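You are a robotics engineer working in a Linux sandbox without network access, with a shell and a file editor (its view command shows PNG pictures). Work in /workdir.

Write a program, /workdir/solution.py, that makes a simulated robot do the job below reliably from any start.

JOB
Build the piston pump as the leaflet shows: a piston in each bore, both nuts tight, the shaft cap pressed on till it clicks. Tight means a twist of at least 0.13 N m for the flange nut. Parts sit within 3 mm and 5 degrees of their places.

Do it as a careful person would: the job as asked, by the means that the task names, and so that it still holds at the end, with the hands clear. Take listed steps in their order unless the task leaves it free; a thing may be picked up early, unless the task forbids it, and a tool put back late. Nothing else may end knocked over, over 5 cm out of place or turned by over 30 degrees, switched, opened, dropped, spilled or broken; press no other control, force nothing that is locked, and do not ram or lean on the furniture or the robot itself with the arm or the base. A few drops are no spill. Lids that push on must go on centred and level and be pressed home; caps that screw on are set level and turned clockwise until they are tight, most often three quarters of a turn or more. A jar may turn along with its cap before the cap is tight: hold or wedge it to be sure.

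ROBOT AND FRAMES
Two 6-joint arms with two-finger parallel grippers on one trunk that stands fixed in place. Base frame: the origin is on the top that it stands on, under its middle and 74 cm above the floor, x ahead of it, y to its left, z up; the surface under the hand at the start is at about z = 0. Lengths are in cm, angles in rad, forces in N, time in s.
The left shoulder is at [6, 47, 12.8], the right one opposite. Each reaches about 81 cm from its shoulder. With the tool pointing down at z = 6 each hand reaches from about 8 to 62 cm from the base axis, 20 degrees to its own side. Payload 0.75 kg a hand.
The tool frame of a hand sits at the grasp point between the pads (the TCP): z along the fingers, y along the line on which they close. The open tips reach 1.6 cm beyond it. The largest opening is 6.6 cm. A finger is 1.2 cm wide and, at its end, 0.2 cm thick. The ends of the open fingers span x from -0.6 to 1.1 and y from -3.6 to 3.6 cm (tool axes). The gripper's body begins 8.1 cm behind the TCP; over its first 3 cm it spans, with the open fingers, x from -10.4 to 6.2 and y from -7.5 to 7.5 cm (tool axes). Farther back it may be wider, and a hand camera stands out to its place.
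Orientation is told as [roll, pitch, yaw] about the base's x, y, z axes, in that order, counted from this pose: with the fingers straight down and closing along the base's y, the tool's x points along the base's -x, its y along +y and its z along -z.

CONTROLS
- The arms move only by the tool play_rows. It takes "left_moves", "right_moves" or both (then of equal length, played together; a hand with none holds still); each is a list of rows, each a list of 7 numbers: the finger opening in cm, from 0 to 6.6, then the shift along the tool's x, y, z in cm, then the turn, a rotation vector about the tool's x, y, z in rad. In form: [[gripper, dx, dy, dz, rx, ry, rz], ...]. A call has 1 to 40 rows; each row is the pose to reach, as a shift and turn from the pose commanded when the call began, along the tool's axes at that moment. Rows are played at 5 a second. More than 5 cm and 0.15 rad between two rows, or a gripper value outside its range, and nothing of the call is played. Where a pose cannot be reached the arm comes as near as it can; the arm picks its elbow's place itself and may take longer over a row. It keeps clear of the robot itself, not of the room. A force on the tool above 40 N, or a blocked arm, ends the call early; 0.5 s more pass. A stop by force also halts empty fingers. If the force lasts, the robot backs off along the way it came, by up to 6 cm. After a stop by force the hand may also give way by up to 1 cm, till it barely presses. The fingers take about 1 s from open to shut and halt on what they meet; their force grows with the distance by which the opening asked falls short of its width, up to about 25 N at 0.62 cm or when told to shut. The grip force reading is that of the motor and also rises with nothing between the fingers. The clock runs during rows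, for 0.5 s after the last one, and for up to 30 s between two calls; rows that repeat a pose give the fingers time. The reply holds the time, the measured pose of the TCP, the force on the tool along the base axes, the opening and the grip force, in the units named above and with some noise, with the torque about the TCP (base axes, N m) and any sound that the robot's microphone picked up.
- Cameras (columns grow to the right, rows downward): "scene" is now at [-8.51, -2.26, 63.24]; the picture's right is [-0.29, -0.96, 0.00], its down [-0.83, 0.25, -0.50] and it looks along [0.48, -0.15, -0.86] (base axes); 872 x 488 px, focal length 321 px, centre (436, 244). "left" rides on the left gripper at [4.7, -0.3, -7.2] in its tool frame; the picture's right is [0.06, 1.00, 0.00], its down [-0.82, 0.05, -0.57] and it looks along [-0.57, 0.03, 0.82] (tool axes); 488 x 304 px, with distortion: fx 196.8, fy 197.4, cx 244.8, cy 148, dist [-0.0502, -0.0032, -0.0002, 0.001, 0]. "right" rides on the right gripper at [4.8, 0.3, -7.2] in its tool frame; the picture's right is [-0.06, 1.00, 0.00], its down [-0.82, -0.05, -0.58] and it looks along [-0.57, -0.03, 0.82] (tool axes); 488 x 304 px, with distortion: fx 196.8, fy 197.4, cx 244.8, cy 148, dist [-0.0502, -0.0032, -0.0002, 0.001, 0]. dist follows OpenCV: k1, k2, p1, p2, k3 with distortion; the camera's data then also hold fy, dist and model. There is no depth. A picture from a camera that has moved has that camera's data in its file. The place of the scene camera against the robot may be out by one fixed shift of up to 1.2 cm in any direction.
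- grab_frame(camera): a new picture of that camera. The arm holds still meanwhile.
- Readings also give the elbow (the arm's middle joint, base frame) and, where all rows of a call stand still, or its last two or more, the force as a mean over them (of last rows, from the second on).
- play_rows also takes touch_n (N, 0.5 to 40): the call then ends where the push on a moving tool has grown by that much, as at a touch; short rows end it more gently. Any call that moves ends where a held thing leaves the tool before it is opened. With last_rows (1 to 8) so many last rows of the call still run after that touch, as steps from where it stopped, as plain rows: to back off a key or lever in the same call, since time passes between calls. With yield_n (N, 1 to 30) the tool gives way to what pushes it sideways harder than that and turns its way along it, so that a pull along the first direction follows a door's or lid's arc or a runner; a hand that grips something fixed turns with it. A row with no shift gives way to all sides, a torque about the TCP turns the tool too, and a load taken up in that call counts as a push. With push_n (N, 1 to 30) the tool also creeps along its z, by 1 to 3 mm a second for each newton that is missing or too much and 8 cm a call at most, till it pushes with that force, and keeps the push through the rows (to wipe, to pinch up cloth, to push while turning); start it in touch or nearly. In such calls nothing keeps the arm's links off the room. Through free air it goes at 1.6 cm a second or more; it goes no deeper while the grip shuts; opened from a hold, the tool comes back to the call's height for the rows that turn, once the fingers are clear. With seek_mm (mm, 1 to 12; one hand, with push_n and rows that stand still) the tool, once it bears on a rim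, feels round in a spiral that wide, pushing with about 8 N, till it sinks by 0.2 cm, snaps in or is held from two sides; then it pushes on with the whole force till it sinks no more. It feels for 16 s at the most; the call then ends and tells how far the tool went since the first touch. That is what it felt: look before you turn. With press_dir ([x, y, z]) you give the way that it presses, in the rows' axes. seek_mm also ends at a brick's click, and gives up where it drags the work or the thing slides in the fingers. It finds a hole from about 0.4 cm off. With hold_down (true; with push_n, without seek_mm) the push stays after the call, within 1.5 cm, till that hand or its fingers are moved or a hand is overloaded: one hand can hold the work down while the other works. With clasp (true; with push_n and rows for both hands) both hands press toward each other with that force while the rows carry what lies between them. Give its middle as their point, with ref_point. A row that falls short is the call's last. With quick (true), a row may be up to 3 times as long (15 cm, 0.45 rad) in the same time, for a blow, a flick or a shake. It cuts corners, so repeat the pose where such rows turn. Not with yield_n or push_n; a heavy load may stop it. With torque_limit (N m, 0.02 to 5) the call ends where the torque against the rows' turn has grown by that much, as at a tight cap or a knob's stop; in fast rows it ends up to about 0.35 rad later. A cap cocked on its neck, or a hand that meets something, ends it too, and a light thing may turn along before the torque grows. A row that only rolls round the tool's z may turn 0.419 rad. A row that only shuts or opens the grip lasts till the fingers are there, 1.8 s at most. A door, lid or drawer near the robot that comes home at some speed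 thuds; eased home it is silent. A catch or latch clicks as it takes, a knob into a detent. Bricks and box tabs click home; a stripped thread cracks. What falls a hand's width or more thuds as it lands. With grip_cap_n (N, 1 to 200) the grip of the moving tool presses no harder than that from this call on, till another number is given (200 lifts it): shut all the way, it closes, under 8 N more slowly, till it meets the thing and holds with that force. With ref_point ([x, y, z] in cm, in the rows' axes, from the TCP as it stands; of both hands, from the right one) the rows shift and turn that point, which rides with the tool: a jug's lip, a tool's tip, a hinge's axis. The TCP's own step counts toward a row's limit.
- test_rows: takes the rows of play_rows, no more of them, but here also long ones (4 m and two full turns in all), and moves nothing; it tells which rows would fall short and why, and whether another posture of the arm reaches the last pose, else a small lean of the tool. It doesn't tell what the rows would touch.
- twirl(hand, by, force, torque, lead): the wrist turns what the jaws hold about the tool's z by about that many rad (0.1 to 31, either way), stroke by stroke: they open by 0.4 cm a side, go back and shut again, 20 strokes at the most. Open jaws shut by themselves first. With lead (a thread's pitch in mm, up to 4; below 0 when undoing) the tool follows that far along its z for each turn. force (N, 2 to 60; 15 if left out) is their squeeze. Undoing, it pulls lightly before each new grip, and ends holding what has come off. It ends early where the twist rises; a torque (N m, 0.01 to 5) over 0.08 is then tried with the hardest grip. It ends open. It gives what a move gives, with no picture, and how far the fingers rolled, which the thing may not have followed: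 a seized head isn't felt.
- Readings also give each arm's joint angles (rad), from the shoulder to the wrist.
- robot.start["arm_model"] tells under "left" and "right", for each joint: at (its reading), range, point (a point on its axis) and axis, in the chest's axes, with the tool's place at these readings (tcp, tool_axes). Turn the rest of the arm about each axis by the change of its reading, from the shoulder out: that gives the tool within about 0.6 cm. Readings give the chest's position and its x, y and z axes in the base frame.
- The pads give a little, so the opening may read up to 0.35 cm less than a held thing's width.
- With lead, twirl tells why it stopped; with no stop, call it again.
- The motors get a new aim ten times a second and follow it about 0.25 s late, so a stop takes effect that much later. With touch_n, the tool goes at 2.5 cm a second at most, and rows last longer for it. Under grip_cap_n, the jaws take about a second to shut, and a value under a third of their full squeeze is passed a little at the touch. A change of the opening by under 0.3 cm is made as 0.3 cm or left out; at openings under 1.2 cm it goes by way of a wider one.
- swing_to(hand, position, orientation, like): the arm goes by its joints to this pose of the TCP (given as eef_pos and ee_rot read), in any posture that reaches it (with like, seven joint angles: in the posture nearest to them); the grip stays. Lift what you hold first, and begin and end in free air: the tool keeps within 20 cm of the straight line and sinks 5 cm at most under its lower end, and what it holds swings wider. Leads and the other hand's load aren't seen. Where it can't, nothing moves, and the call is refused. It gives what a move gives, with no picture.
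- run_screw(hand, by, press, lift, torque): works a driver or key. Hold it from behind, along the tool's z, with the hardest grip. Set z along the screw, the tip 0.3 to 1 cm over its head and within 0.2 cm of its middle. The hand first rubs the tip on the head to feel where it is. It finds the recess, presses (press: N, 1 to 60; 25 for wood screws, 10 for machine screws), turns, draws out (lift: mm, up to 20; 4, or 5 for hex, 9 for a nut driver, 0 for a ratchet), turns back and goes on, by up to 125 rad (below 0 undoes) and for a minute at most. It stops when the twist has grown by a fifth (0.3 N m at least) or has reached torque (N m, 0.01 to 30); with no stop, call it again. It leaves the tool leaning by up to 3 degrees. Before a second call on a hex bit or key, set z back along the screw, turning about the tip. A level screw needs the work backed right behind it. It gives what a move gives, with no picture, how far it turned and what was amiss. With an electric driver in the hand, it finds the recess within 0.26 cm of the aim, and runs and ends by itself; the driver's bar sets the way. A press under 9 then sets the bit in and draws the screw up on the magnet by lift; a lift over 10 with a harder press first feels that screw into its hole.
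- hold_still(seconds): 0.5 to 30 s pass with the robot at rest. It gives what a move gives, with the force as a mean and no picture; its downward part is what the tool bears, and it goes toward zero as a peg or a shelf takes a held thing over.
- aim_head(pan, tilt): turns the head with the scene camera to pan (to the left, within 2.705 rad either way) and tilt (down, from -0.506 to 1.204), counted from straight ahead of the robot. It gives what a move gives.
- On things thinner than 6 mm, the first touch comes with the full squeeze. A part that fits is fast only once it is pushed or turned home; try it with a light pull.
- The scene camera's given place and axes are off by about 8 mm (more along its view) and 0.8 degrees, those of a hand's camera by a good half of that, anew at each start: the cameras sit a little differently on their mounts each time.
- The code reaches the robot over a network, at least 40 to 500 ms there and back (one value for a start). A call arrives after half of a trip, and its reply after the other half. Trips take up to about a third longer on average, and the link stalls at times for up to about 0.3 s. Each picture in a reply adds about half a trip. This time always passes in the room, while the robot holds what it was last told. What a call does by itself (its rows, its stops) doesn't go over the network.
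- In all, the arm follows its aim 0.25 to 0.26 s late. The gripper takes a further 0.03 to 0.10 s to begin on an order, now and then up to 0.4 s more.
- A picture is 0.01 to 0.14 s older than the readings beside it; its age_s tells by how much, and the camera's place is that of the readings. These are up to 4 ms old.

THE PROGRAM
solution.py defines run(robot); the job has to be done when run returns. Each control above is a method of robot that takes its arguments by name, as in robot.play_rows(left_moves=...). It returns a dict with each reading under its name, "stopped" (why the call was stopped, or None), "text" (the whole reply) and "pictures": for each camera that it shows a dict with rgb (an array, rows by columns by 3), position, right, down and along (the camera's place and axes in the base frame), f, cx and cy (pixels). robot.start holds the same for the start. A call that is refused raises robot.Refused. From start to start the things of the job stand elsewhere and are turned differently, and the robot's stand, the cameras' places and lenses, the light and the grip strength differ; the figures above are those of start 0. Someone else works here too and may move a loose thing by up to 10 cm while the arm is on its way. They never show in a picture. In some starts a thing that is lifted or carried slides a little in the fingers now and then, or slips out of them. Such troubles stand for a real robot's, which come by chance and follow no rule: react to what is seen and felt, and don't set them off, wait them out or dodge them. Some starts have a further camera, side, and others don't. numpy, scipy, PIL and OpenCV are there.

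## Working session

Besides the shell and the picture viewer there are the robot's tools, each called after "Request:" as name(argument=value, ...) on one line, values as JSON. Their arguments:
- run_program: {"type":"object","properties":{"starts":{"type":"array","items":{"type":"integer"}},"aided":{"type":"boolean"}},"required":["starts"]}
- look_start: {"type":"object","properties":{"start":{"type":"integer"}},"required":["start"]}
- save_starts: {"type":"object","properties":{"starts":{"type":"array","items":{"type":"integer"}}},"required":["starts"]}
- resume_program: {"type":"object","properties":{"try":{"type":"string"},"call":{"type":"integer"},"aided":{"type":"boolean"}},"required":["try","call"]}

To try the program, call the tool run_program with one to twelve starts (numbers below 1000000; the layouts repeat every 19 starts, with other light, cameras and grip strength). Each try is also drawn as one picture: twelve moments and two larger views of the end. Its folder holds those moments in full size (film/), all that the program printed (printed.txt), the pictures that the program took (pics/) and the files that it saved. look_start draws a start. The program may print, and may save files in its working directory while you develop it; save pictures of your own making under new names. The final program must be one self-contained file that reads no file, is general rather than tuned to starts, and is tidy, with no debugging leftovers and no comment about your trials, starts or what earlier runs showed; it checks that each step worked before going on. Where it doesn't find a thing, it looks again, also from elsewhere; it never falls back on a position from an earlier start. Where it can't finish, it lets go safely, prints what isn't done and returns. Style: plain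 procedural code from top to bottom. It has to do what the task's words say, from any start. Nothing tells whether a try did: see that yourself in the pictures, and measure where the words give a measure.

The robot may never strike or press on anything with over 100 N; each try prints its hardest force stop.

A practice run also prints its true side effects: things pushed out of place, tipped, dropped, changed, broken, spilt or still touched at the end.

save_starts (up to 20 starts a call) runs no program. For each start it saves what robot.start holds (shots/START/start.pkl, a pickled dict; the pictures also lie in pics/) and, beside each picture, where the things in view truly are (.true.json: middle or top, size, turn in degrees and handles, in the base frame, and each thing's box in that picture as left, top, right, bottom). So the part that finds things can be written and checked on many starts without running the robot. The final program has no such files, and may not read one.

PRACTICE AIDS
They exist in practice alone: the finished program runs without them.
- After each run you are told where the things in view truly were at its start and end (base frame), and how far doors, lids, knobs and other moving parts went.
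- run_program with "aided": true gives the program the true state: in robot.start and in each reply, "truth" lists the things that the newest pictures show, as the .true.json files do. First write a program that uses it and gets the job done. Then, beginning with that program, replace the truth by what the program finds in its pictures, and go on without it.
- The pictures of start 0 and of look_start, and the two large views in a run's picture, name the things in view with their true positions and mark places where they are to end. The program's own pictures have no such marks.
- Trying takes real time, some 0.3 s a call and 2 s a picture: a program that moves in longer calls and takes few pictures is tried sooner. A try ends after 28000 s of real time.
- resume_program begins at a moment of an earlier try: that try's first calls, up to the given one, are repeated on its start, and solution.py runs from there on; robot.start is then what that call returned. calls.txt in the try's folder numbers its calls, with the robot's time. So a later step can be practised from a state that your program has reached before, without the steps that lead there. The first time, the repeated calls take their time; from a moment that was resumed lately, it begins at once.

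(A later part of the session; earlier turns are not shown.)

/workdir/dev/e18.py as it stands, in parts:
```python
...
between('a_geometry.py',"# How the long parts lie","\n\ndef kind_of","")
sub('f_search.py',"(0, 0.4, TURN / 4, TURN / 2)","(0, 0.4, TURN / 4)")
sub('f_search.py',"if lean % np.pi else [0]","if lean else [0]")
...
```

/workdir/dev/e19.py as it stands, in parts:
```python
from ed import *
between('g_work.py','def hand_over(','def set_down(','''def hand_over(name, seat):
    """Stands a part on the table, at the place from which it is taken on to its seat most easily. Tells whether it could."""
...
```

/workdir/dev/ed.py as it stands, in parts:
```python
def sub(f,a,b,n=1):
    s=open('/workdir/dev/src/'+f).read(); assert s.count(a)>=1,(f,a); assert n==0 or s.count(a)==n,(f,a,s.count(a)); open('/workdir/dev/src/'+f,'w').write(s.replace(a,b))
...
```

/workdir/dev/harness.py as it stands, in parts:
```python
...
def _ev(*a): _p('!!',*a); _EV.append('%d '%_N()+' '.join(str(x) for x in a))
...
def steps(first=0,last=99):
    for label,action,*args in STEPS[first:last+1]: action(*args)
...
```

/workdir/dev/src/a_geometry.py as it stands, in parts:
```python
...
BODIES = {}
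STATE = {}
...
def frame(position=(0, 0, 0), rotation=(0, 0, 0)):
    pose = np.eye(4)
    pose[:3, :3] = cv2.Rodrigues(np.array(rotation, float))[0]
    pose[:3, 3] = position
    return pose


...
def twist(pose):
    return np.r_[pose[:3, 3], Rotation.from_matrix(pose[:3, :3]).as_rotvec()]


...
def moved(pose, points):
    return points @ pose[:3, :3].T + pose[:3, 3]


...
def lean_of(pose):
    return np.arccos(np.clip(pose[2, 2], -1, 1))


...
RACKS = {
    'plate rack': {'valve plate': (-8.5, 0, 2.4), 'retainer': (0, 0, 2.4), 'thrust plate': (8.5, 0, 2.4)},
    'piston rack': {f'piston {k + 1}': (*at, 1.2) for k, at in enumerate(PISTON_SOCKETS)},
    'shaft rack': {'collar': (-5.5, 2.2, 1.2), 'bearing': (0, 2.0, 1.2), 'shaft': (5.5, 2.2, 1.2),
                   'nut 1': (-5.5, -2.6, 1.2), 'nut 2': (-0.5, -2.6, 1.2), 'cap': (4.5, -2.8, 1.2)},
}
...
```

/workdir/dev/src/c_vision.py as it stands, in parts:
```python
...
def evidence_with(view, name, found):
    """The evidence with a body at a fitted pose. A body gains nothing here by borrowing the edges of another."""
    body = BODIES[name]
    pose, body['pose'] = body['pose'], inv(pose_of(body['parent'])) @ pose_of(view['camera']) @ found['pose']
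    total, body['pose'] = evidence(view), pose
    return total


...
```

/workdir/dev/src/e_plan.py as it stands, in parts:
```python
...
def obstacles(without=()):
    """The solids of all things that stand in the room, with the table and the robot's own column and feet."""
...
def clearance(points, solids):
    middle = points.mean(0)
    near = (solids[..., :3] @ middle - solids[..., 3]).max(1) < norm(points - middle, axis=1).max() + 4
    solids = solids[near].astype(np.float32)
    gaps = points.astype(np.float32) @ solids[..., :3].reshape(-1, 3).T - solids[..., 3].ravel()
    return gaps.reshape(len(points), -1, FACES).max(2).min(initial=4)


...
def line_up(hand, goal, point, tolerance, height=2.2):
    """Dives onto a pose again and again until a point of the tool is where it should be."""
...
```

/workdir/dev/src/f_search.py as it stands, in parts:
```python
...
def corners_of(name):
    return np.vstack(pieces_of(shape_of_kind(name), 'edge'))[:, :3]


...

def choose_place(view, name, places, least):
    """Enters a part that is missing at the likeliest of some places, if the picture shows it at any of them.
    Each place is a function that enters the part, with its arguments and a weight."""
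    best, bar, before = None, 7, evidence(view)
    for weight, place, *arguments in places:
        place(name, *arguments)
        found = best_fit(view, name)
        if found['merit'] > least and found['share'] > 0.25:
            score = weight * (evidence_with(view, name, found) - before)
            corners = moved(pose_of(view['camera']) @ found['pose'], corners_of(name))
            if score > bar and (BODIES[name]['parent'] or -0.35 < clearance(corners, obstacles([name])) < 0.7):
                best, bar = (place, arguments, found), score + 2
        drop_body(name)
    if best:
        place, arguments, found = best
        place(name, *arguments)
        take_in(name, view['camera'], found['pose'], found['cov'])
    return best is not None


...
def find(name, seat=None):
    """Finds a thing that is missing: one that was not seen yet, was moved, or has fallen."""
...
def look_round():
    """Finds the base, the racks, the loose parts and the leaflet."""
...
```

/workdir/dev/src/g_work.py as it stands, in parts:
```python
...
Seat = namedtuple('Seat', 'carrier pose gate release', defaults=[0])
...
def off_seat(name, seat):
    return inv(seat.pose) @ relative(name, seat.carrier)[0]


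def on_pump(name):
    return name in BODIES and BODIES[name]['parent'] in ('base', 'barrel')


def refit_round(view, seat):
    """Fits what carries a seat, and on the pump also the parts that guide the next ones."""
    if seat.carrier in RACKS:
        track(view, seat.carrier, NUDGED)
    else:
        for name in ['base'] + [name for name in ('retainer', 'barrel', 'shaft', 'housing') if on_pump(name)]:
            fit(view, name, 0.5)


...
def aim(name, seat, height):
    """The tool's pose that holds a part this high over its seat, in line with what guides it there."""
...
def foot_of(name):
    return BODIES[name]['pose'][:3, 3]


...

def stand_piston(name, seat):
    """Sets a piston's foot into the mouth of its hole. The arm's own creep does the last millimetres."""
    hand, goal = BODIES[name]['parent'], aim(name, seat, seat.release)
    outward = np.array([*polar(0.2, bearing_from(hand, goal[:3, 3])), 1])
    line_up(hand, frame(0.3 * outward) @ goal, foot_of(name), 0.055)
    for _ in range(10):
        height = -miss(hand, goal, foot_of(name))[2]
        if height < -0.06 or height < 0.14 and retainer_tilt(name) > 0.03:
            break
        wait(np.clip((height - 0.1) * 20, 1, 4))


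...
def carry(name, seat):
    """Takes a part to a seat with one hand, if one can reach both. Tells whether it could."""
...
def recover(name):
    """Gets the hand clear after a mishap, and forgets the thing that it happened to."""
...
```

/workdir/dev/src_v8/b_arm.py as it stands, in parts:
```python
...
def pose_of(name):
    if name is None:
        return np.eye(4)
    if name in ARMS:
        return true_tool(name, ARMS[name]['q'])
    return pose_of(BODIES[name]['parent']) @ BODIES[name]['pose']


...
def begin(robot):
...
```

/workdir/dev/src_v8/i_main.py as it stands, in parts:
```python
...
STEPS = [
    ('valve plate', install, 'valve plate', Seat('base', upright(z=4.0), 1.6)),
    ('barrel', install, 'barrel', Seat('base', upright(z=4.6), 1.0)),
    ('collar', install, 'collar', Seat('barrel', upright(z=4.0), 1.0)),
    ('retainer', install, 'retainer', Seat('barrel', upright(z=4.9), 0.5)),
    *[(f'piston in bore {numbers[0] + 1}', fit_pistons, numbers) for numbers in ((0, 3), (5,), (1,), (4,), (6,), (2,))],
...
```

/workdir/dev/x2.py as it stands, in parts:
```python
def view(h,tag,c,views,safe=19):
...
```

View /tmp/a.png

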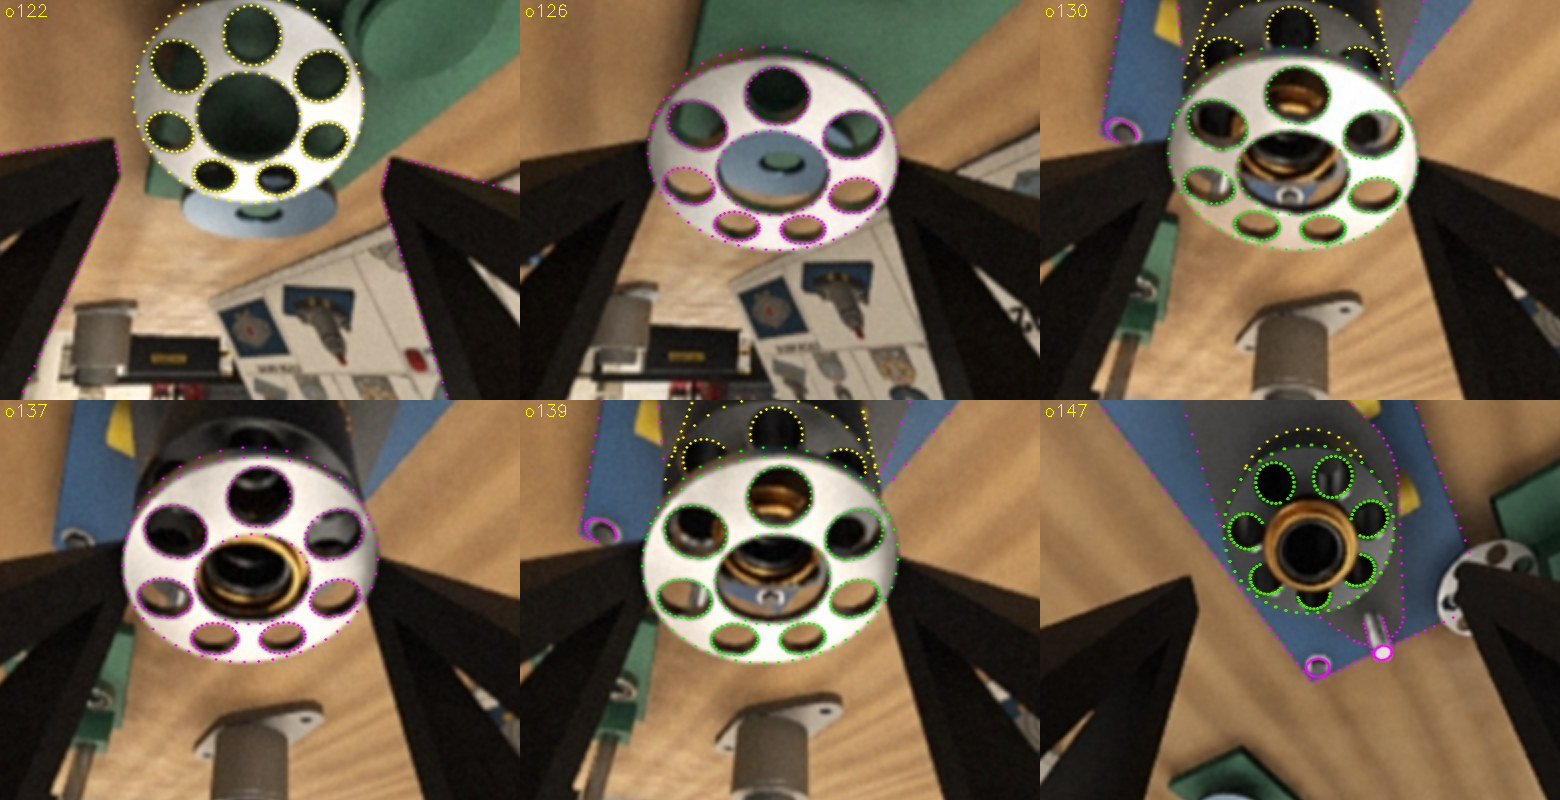

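```bash
cd /workdir/dev; cat > e20.py <<'E'
from ed import *
sub('f_search.py',"""            score = weight * (evidence_with(view, name, found) - before)
            corners = moved(pose_of(view['camera']) @ found['pose'], corners_of(name))
            if score > bar and (BODIES[name]['parent'] or -0.35 < clearance(corners, obstacles([name])) < 0.7):
""","""            score = weight * (evidence_with(view, name, found) - before)
            if score > bar and could_rest(name, pose_of(view['camera']) @ found['pose']):
""")
sub('f_search.py',"def choose_place(",'''def could_rest(name, pose):
    """Whether a fitted pose is near the seat that it was tried on, or else on something and not inside it."""
    if BODIES[name]['parent']:
        return abs((pose - pose_of(name))[2, 3]) < 0.7
    return -0.35 < clearance(moved(pose, corners_of(name)), obstacles([name])) < 0.7


def choose_place(''')
sub('g_work.py',"""    refit_round(view, seat)
    return seen
""","""    refit_round(view, seat)
    return seen and off_seat(name, seat)[2, 3] > -0.5
""")
sub('g_work.py',"""        for name in ['base'] + [name for name in ('retainer', 'barrel', 'shaft', 'housing') if on_pump(name)]:
""","""        guides = 'retainer' if on_pump('retainer') else 'collar', 'barrel', 'shaft', 'housing'
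        for name in ('base', *filter(on_pump, guides)):
""")
sub('g_work.py',"""        stand_piston(name, seat)
    else:
""","""        stand_piston(name, seat)
    elif name == 'retainer' and seat.carrier == 'barrel':
        # It would spring out of the fingers if it were pushed against the collar's rim, so it is let go just over it.
        line_up(hand, aim(name, seat, seat.gate + 0.12), foot_of(name), 0.04)
    else:
""")
E
PYTHONPATH=. python3 e20.py; cat > p21.py <<'E'
def main(robot):
    begin(robot); look_round(); steps(0,2); seat=STEPS[3][3]
    for k in range(5):
        try:
            if 'retainer' not in BODIES: find('retainer',seat)
            carry('retainer',seat); o=twist(off_seat('retainer',seat)); STATE.setdefault('R',[]).append((round(float(o[2]),2),round(float(lean_of(off_seat('retainer',seat))),2)))
            carry('retainer',Seat('plate rack',frame(RACKS['plate rack']['retainer'],(0,0,0.3*k)),0.7))
        except Mishap as m: recover(m.args[0])
    _ev('RESULT',STATE['R'])
E
./mk.sh p21.py
```

```text
(no output)
```

Request:
run_program(starts=[4,6,18,2])

```text
start 4: the program ran to its end; ended at 517 s after 309 calls; force stops 0; side effects: none; picture: runs/055_start4/film.png
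truly, at the start (base frame, cm): valve plate middle [1.6, -30.3, 2.7], turned 77.0 degrees; cylinder barrel middle [33.0, 10.9, 2.5], turned 97.0 degrees; guide collar middle [20.2, 18.1, 1.9], turned 87.0 degrees; retainer plate middle [3.6, -22.0, 2.6], turned 77.0 degrees; piston middle [23.6, -33.5, 3.6], turned 100.0 degrees; piston middle [22.9, -29.6, 3.6], turned 100.0 degrees; piston middle [22.2, -25.7, 3.6], turned 100.0 degrees; piston middle [21.5, -21.7, 3.6], turned 100.0 degrees; piston middle [19.3, -32.3, 3.6], turned 100.0 degrees; piston middle [18.6, -28.3, 3.6], turned 100.0 degrees; piston middle [17.9, -24.4, 3.6], turned 100.0 degrees; drive shaft middle [20.7, 29.1, 6.6], turned 87.0 degrees; thrust plate middle [5.6, -13.8, 2.7], turned 77.0 degrees; shaft bearing middle [20.6, 23.6, 1.8], turned 87.0 degrees; pump housing middle [1.4, 25.9, 4.9], turned 104.0 degrees; flange nut middle [25.0, 17.9, 1.9], turned 87.0 degrees
truly, at the end (base frame, cm): valve plate middle [16.5, 0.0, 4.3], turned 89.0 degrees; cylinder barrel middle [16.5, 0.0, 7.1], turned 90.0 degrees; guide collar middle [16.5, 0.0, 9.3], turned 61.0 degrees; retainer plate middle [3.6, -21.9, 2.6], turned 94.0 degrees; piston middle [23.6, -33.5, 3.6], turned 100.0 degrees; piston middle [22.9, -29.6, 3.6], turned 100.0 degrees; piston middle [22.2, -25.7, 3.6], turned 100.0 degrees; piston middle [21.5, -21.7, 3.6], turned 100.0 degrees; piston middle [19.3, -32.3, 3.6], turned 100.0 degrees; piston middle [18.6, -28.3, 3.6], turned 100.0 degrees; piston middle [17.9, -24.4, 3.6], turned 100.0 degrees; drive shaft middle [20.7, 29.1, 6.6], turned 87.0 degrees; thrust plate middle [5.6, -13.7, 2.7], turned 77.0 degrees; shaft bearing middle [20.6, 23.6, 1.8], turned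 87.0 degrees; pump housing middle [1.4, 25.9, 4.9], turned 104.0 degrees; flange nut middle [25.0, 17.9, 1.9], turned 87.0 degrees
32 FOUND barrel None [33.27 10.56 -0.   -0.   -0.    0.79]
211 STOPPED 211 stopped in row 6 (right hand): the held thing left the tool; the commanded pose is now the
211 MISHAP retainer ['slide', 'follow', 'send'] [16.49 -0.55 13.34]
216 FOUND retainer barrel [16.41 -0.53  9.63  0.    0.    0.62]
309 RESULT [(0.33, 0.13), (0.07, 0.02), (0.08, 0.01), (0.24, 0.3), (0.19, 0.43)]
309 END OK

start 6: the program ran to its end; ended at 464 s after 199 calls; force stops 0; side effects: none; picture: runs/055_start6/film.png
truly, at the start (base frame, cm): valve plate middle [29.0, -44.7, 2.7], turned 96.0 degrees; cylinder barrel middle [61.4, 1.3, 2.5], turned 121.0 degrees; guide collar middle [64.0, 13.9, 1.9], turned 104.0 degrees; retainer plate middle [28.1, -36.2, 2.6], turned 96.0 degrees; piston middle [50.8, -43.9, 3.6], turned 57.0 degrees; piston middle [53.0, -40.6, 3.6], turned 57.0 degrees; piston middle [55.1, -37.2, 3.6], turned 57.0 degrees; piston middle [57.3, -33.8, 3.6], turned 57.0 degrees; piston middle [48.5, -40.1, 3.6], turned 57.0 degrees; piston middle [50.7, -36.7, 3.6], turned 57.0 degrees; piston middle [52.8, -33.4, 3.6], turned 57.0 degrees; drive shaft middle [61.4, 24.6, 6.6], turned 104.0 degrees; thrust plate middle [27.2, -27.8, 2.7], turned 96.0 degrees; shaft bearing middle [62.9, 19.3, 1.8], turned 104.0 degrees; pump housing middle [40.6, 12.7, 4.9], turned 72.0 degrees; flange nut middle [68.7, 15.1, 1.9], turned 104.0 degrees
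truly, at the end (base frame, cm): valve plate middle [46.5, -10.0, 4.3], turned 90.0 degrees; cylinder barrel middle [48.7, -23.5, 2.7], turned 137.0 degrees; guide collar middle [64.0, 13.9, 1.9], turned 104.0 degrees; retainer plate middle [28.0, -36.2, 2.6], turned 96.0 degrees; piston middle [50.8, -43.9, 3.6], turned 57.0 degrees; piston middle [53.0, -40.6, 3.6], turned 57.0 degrees; piston middle [55.1, -37.2, 3.6], turned 57.0 degrees; piston middle [57.3, -33.8, 3.6], turned 57.0 degrees; piston middle [48.5, -40.1, 3.6], turned 57.0 degrees; piston middle [50.7, -36.7, 3.6], turned 57.0 degrees; piston middle [52.8, -33.4, 3.6], turned 57.0 degrees; drive shaft middle [61.4, 24.6, 6.6], turned 104.0 degrees; thrust plate middle [27.1, -27.8, 2.7], turned 96.0 degrees; shaft bearing middle [62.9, 19.3, 1.8], turned 104.0 degrees; pump housing middle [40.6, 12.7, 4.9], turned 72.0 degrees; flange nut middle [68.7, 15.1, 1.9], turned 104.0 degrees
88 STOPPED 88 stopped in row 6 (right hand): the arm was blocked; the commanded pose is now the measured
91 STOPPED 91 stopped in row 6 (right hand): the arm was blocked; the commanded pose is now the measured
94 STOPPED 94 stopped in row 4 (right hand): the arm was blocked; the commanded pose is now the measured
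96 STOPPED 96 stopped in row 19 (right hand): the held thing left the tool; the commanded pose is now th
96 MISHAP barrel ['line_up', 'dive', 'send'] [ 47.13 -21.47   3.8 ]
199 FAIL barrel Stuck('the barrel was not found') [('install', 1839), ('find', 1509)]
199 EXC barrel Stuck('the barrel was not found') [('steps', 2109), ('install', 1839), ('find', 1509)]

start 18: the program ran to its end; ended at 485 s after 308 calls; force stops 0; side effects: none; picture: runs/055_start18/film.png
truly, at the start (base frame, cm): valve plate middle [33.3, -33.5, 2.7], turned 117.0 degrees; cylinder barrel middle [27.8, 13.4, 2.5], turned 133.0 degrees; guide collar middle [9.7, 20.3, 1.9], turned 112.0 degrees; retainer plate middle [29.4, -26.0, 2.6], turned 117.0 degrees; piston middle [45.5, -4.9, 3.6], turned 154.0 degrees; piston middle [41.9, -3.1, 3.6], turned 154.0 degrees; piston middle [38.3, -1.4, 3.6], turned 154.0 degrees; piston middle [34.7, 0.4, 3.6], turned 154.0 degrees; piston middle [41.9, -7.6, 3.6], turned 154.0 degrees; piston middle [38.4, -5.9, 3.6], turned 154.0 degrees; piston middle [34.8, -4.1, 3.6], turned 154.0 degrees; drive shaft middle [5.6, 30.5, 6.6], turned 112.0 degrees; thrust plate middle [25.4, -18.4, 2.7], turned 117.0 degrees; shaft bearing middle [7.9, 25.5, 1.8], turned 112.0 degrees; pump housing middle [-8.0, 14.6, 4.9], turned 165.0 degrees; shaft cap middle [10.7, 31.4, 2.2], turned 112.0 degrees
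truly, at the end (base frame, cm): valve plate middle [18.8, -2.5, 4.3], turned 130.0 degrees; cylinder barrel middle [18.7, -2.5, 7.1], turned 135.0 degrees; guide collar middle [18.7, -2.5, 9.3], turned 102.0 degrees; retainer plate middle [29.3, -26.0, 2.6], turned 32.0 degrees; piston middle [45.5, -4.9, 3.6], turned 154.0 degrees; piston middle [41.9, -3.1, 3.6], turned 154.0 degrees; piston middle [38.3, -1.4, 3.6], turned 154.0 degrees; piston middle [34.7, 0.4, 3.6], turned 154.0 degrees; piston middle [41.9, -7.6, 3.6], turned 154.0 degrees; piston middle [38.4, -5.9, 3.6], turned 154.0 degrees; piston middle [34.8, -4.1, 3.6], turned 154.0 degrees; drive shaft middle [5.6, 30.5, 6.6], turned 112.0 degrees; thrust plate middle [25.4, -18.4, 2.7], turned 118.0 degrees; shaft bearing middle [7.9, 25.5, 1.8], turned 112.0 degrees; pump housing middle [-8.0, 14.6, 4.9], turned 165.0 degrees; shaft cap middle [10.7, 31.4, 2.2], turned 112.0 degrees
96 FOUND barrel None [27.53 13.44 -0.    0.   -0.    0.53]
191 STOPPED 191 stopped in row 9 (right hand): the held thing left the tool; the commanded pose is now the
191 TEXT heard: thud
191 MISHAP retainer ['travel', 'follow', 'send'] [ 24.91 -10.28  13.7 ]
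200 FOUND retainer None [ 26.77 -12.05   1.17  -0.01   0.     0.62]
308 RESULT [(0.31, 0.11), (0.35, 0.16), (0.06, 0.0), (0.05, 0.0)]
308 END OK

start 2: the program ran to its end; ended at 570 s after 292 calls; force stops 0; side effects: none; picture: runs/055_start2/film.png
truly, at the start (base frame, cm): valve plate middle [40.4, 26.6, 2.7], turned -100.0 degrees; cylinder barrel middle [13.5, -6.5, 2.5], turned -120.0 degrees; guide collar middle [19.6, -23.1, 1.9], turned -95.0 degrees; retainer plate middle [38.8, 18.2, 2.6], turned -100.0 degrees; piston middle [16.8, 22.1, 3.6], turned -60.0 degrees; drive shaft middle [18.5, -34.0, 6.6], turned -95.0 degrees; thrust plate middle [37.3, 9.9, 2.7], turned -100.0 degrees; shaft bearing middle [18.9, -28.5, 1.8], turned -95.0 degrees; pump housing middle [37.6, -24.1, 4.9], turned -86.0 degrees; flange nut middle [14.3, -27.6, 1.9], turned -95.0 degrees; shaft cap middle [13.7, -32.5, 2.2], turned -95.0 degrees; shaft holder middle [16.9, -28.3, 2.0], turned -95.0 degrees; plate holder middle [38.8, 18.2, 1.4], turned -100.0 degrees; piston holder middle [13.0, 24.6, 1.5], turned -60.0 degrees
truly, at the end (base frame, cm): valve plate middle [23.5, 0.0, 4.3], turned -91.0 degrees; cylinder barrel middle [23.5, 0.0, 7.1], turned -142.0 degrees; guide collar middle [23.5, 0.0, 9.3], turned -90.0 degrees; retainer plate middle [6.9, 6.3, 0.2], turned -43.0 degrees; drive shaft middle [18.5, -34.0, 6.6], turned -95.0 degrees; thrust plate middle [37.3, 9.8, 2.7], turned -100.0 degrees; shaft bearing middle [18.9, -28.5, 1.8], turned -95.0 degrees; pump housing middle [37.6, -24.1, 4.9], turned -86.0 degrees; flange nut middle [14.8, -22.6, 1.9], turned -95.0 degrees; flange nut middle [14.3, -27.6, 1.9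], turned -95.0 degrees; shaft cap middle [13.7, -32.5, 2.2], turned -95.0 degrees; plate holder middle [38.8, 18.2, 1.4], turned -100.0 degrees; piston holder middle [13.0, 24.6, 1.5], turned -60.0 degrees; shaft holder middle [16.9, -28.3, 2.0], turned -95.0 degrees; leaflet middle [61.8, -3.9, 13.3], turned -92.0 degrees
32 FOUND piston rack None [12.84 25.19  0.   -0.    0.   -1.03]
35 FOUND shaft rack None [ 17.24 -27.6   -0.     0.     0.    -1.66]
290 STOPPED 290 stopped in row 6 (left hand): the held thing left the tool; the commanded pose is now the 
290 MISHAP retainer ['slide', 'follow', 'send'] [23.64  1.08 14.04]
292 RESULT [(0.09, 0.01), (0.08, 0.01), (0.08, 0.01), (0.3, 0.17), (0.29, 0.16)]
292 END OK
```

```bash
cd /workdir/dev; for r in 055_start4 055_start18 055_start2; do echo $r; grep -A32 "PUT retainer barrel" ../runs/$r/trace.txt | grep "PUT retainer barrel\|fit collar\|rests\|dive\|look" | cut -c1-90 | awk '/PUT/{p=1} p{print} /rests/{p=0}' | head -32; done
```

```text
055_start4
PUT retainer barrel [0.  0.  4.9 0.  0.  0. ]
  look 114 right
    dive 115 [-0.9  2.5  1.6] rot [-2. -1. -2.] n 1 trim [-5.  4. -1. -0. -2. -3.]
  look 116 right
    dive 117 [ 0.  -1.9  0.2] rot [-6. -1.  3.] n 2 trim [-2.  6. -4. -1.  2. -2.]
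    dive 118 [-0.7 -2.8 -0.9] rot [-2.  3.  1.] n 3 trim [-1.  7. -7. -0.  4. -0.]
    dive 119 [-1.3 -0.6  1. ] rot [2. 0. 3.] n 4 trim [-1.  9. -8.  0.  3. -1.]
    dive 120 [ 1.5 -0.4 -0.2] rot [-1.  2.  3.] n 5 trim [-1.  7. -6.  1.  3. -2.]
    dive 121 [ 0.6  0.7 -1.4] rot [ 2. -1. -1.] n 6 trim [-1.  5. -5.  0.  3. -2.]
    dive 122 [0.9 0.6 1. ] rot [ 1. -0. -2.] n 7 trim [-1.  4. -2.  0.  1. -2.]
    dive 123 [-0.2  1.  -0.2] rot [-3.  0. -2.] n 8 trim [-2.  5. -4.  0.  3. -2.]
  look 126 right
PUT retainer barrel [0.  0.  4.9 0.  0.  0. ]
  look 159 right
    dive 160 [-0.5  1.1  1.1] rot [-3. -0. -4.] n 3 trim [-3.  7. -5.  0.  4. -1.]
  look 161 right
    dive 162 [ 0.3  0.2 -0.2] rot [-3.  0. -3.] n 4 trim [-3.  7. -6.  0.  5. -1.]
  look 165 right
  rests retainer [-0.11 -0.05  0.07  0.01 -0.02  0.02]
PUT retainer barrel [0.  0.  4.9 0.  0.  0. ]
  look 193 right
    dive 194 [-0.   0.4 -1.4] rot [ 0. -1. -2.] n 3 trim [-3.  7. -6.  0.  6. -0.]
  look 195 right
    dive 196 [ 0.4 -1.   0.2] rot [ 1. -0.  6.] n 4 trim [-2.  6. -5.  0.  5. -1.]
    dive 197 [-0.2 -0.9 -0. ] rot [ 2. -0. -0.] n 5 trim [-2.  5. -5.  0.  4. -1.]
    dive 198 [-0.1 -0.8  0. ] rot [ 0. -0.  2.] n 6 trim [-1.  5. -5.  0.  4. -1.]
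    dive 199 [ 0.1 -0.3  1.8] rot [-1.  4.  2.] n 7 trim [-2.  6. -4.  1.  3. -2.]
    dive 200 [-0.1 -0.1 -0.4] rot [ 4. -4.  0.] n 8 trim [-1.  5. -2.  0.  1. -1.]
  look 203 right
  rests retainer [-0.02 -0.    0.08  0.01 -0.    0.  ]
PUT retainer barrel [0.  0.  4.9 0.  0.  0. ]
  look 230 left
055_start18
PUT retainer barrel [0.  0.  4.9 0.  0.  1.8]
  look 151 right
    dive 152 [-0.3  1.1  1.2] rot [-4.  1.  2.] n 1 trim [-3.  4. -2.  1.  1. -5.]
  look 153 right
    dive 154 [-0.7 -1.6 -0.6] rot [ 3. -1. -1.] n 2 trim [-1.  4. -2.  1.  0. -2.]
    dive 155 [-0.  -1.  -0.5] rot [-2. -0.  3.] n 3 trim [ 0.  4. -3.  0.  2. -2.]
    dive 156 [-0.  -0.7 -0. ] rot [-1. -1.  1.] n 4 trim [ 1.  4. -4.  0.  2. -2.]
    dive 157 [ 0.6 -0.2 -0.1] rot [-1.  0. -1.] n 5 trim [ 1.  4. -3.  0.  3. -2.]
    dive 158 [ 0.3 -0.1  0.7] rot [ 1. -1.  3.] n 6 trim [ 1.  3. -2. -0.  1. -2.]
  look 161 right
  rests retainer [ 0.09  0.05  0.31  0.09 -0.06  0.01]
PUT retainer barrel [0.  0.  4.9 0.  0.  1.8]
  look 196 right
  look 198 right
PUT retainer barrel [ 0.   0.   4.9  0.   0.  -0.9]
  look 211 right
    dive 212 [-0.   2.2 -0.7] rot [-0.  0. -1.] n 3 trim [-1.  3. -2. -0.  2. -4.]
  look 213 right
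    dive 214 [0.1 0.5 0.8] rot [-2.  3. -4.] n 4 trim [-1.  4. -3.  1.  2. -3.]
    dive 215 [-0.4  0.7 -0.5] rot [-0. -1. -2.] n 5 trim [-2.  4. -4.  0.  3. -3.]
    dive 216 [ 0.7 -0.5  0.7] rot [-1.  2. -2.] n 6 trim [-2.  4. -2.  1.  2. -2.]
    dive 217 [ 0.3 -0.4 -0.5] rot [1. 1. 1.] n 7 trim [-1.  3. -2.  1.  2. -3.]
  look 220 right
  rests retainer [-0.05 -0.09  0.35  0.05  0.15 -0.01]
PUT retainer barrel [ 0.   0.   4.9  0.   0.  -0.9]
  look 248 right
    dive 249 [-1.1 -0.4 -0.2] rot [-2. -0.  1.] n 3 trim [-1.  5. -5.  1.  4. -3.]
  look 250 right
    dive 251 [ 0.3 -0.   0.1] rot [-3. -2. -6.] n 4 trim [-1.  5. -5.  0.  5. -0.]
  look 254 right
  rests retainer [-0.04 -0.03  0.06 -0.   -0.    0.01]
PUT retainer barrel [ 0.   0.   4.9  0.   0.  -0.9]
055_start2
PUT retainer barrel [ 0.    0.    4.9  -0.   -0.   -2.69]
  look 117 left
    dive 118 [-0.1  0.3  0.8] rot [4. 1. 4.] n 1 trim [-1.  4. -3.  1.  4. -5.]
  look 119 left
    dive 120 [ 0.4 -0.3 -0.4] rot [ 0.  1. -2.] n 2 trim [-0.  3. -3.  0.  5. -3.]
    dive 121 [-0.1 -0.6  0.2] rot [-2.  1. -3.] n 3 trim [ 0.  3. -3. -0.  4. -1.]
    dive 122 [-0.4 -0.3 -0.7] rot [-5. -2. -2.] n 4 trim [ 1.  2. -2. -0.  2. -1.]
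    dive 123 [-0.1 -0.3 -0. ] rot [ 4.  0. -3.] n 5 trim [ 1.  3. -4.  0.  4.  0.]
  look 126 left
  rests retainer [-0.06 -0.02  0.09  0.01 -0.01 -0.  ]
PUT retainer barrel [ 0.    0.    4.9  -0.   -0.   -2.69]
  look 155 left
    dive 156 [-0.6  0.8  0.4] rot [2. 2. 1.] n 3 trim [ 0.  4. -5. -0.  5. -0.]
  look 157 left
    dive 158 [-0.5  0.8 -0. ] rot [-5. -1.  1.] n 4 trim [-0.  4. -4. -1.  3. -1.]
    dive 159 [ 0.1  0.1 -0.9] rot [-1. -2.  1.] n 5 trim [-0.  3. -4. -0.  3. -1.]
  look 162 left
  rests retainer [-0.05 -0.01  0.08  0.01 -0.   -0.01]
PUT retainer barrel [ 0.    0.    4.9  -0.   -0.   -2.69]
  look 198 left
    dive 199 [ 0.3 -0.3  0.8] rot [ 1. -1.  2.] n 3 trim [-0.  2. -2.  0.  2. -2.]
  look 200 left
    dive 201 [0.6 0.5 1.1] rot [ 4.  3. -1.] n 4 trim [-0.  3. -2. -0.  3. -2.]
    dive 202 [ 0.9 -0.1  0.4] rot [-1. -2. -3.] n 5 trim [-1.  1.  1.  0.  1. -1.]
    dive 203 [0.  0.1 0.8] rot [-1. -2. -3.] n 6 trim [-1.  1.  3.  1. -1. -0.]
  look 206 left
  rests retainer [-0.03  0.01  0.08 -0.01  0.    0.  ]
PUT retainer barrel [ 0.    0.    4.9  -0.   -0.   -2.69]
  look 235 left
    dive 236 [-1.2 -1.3 -0.1] rot [-3.  2.  2.] n 3 trim [ 0.  2.  1.  0. -1.  1.]
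  look 237 left
    dive 238 [-0.1 -1.4 -0.5] rot [-1.  0.  4.] n 4 trim [ 1.  2.  1. -0. -1.  0.]
```

```bash
cd /workdir/dev; ls; wc -l src/*.py; cat mk.sh; cat pw.py; ls /workdir | head -80
```

```text
V0.pkl
V1.pkl
V2.pkl
V3.pkl
crop.py
d1.py
d10.py
d2.py
d3.py
d4.py
d5.py
d6.py
d7.py
d8.py
d9.py
dl.py
e1.py
e10.py
e11.py
e12.py
e13.py
e14.py
e15.py
e16.py
e17.py
e18.py
e19.py
e2.py
e20.py
e3.py
ed.py
f1.py
f2.py
h1.py
h2.py
harness.py
holds.py
ins.py
kin.py
lib.py
mc.py
mk.sh
mont.py
o1.py
o2.py
o3.py
o4.py
o5.py
o6.py
o7.py
off.py
p.json
p1.py
p10.py
p11.py
p12.py
p13.py
p14.py
p15.py
p16.py
p17.py
p18.py
p19.py
p2.py
p20.py
p21.py
p3.py
p4.py
p5.py
p6.py
p7.py
p8.py
p9.py
pd.py
pw.py
q1.py
q2.py
q3.py
q4.py
q5.py
q6.py
r1.py
r2.py
r3.py
r4.py
r5.py
r6.py
r7.py
r8.py
redo.py
replay.py
res.py
rot.py
s1.py
s2.py
s3.py
s4.py
src
src_v1
src_v2
src_v3
src_v4
src_v5
src_v6
src_v7
src_v8
t1.py
t10.py
t11.py
t2.py
t20.py
t3.py
t4.py
t5.py
t6.py
tr.sh
und.py
x1.py
x2.py
x3.py
x4.py
xlib.py
  228 src/a_geometry.py
  309 src/b_arm.py
  246 src/c_vision.py
  210 src/d_find.py
  262 src/e_plan.py
  281 src/f_search.py
  314 src/g_work.py
  160 src/h_special.py
   53 src/i_main.py
 2063 total
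#!/bin/bash
cd /workdir/dev; cat src/*.py harness.py "$@" > ../solution.py; python3 -m py_compile ../solution.py
def main(robot):
    whole(robot)
__pycache__
dev
pics
runs
shots
solution.py
start0
```

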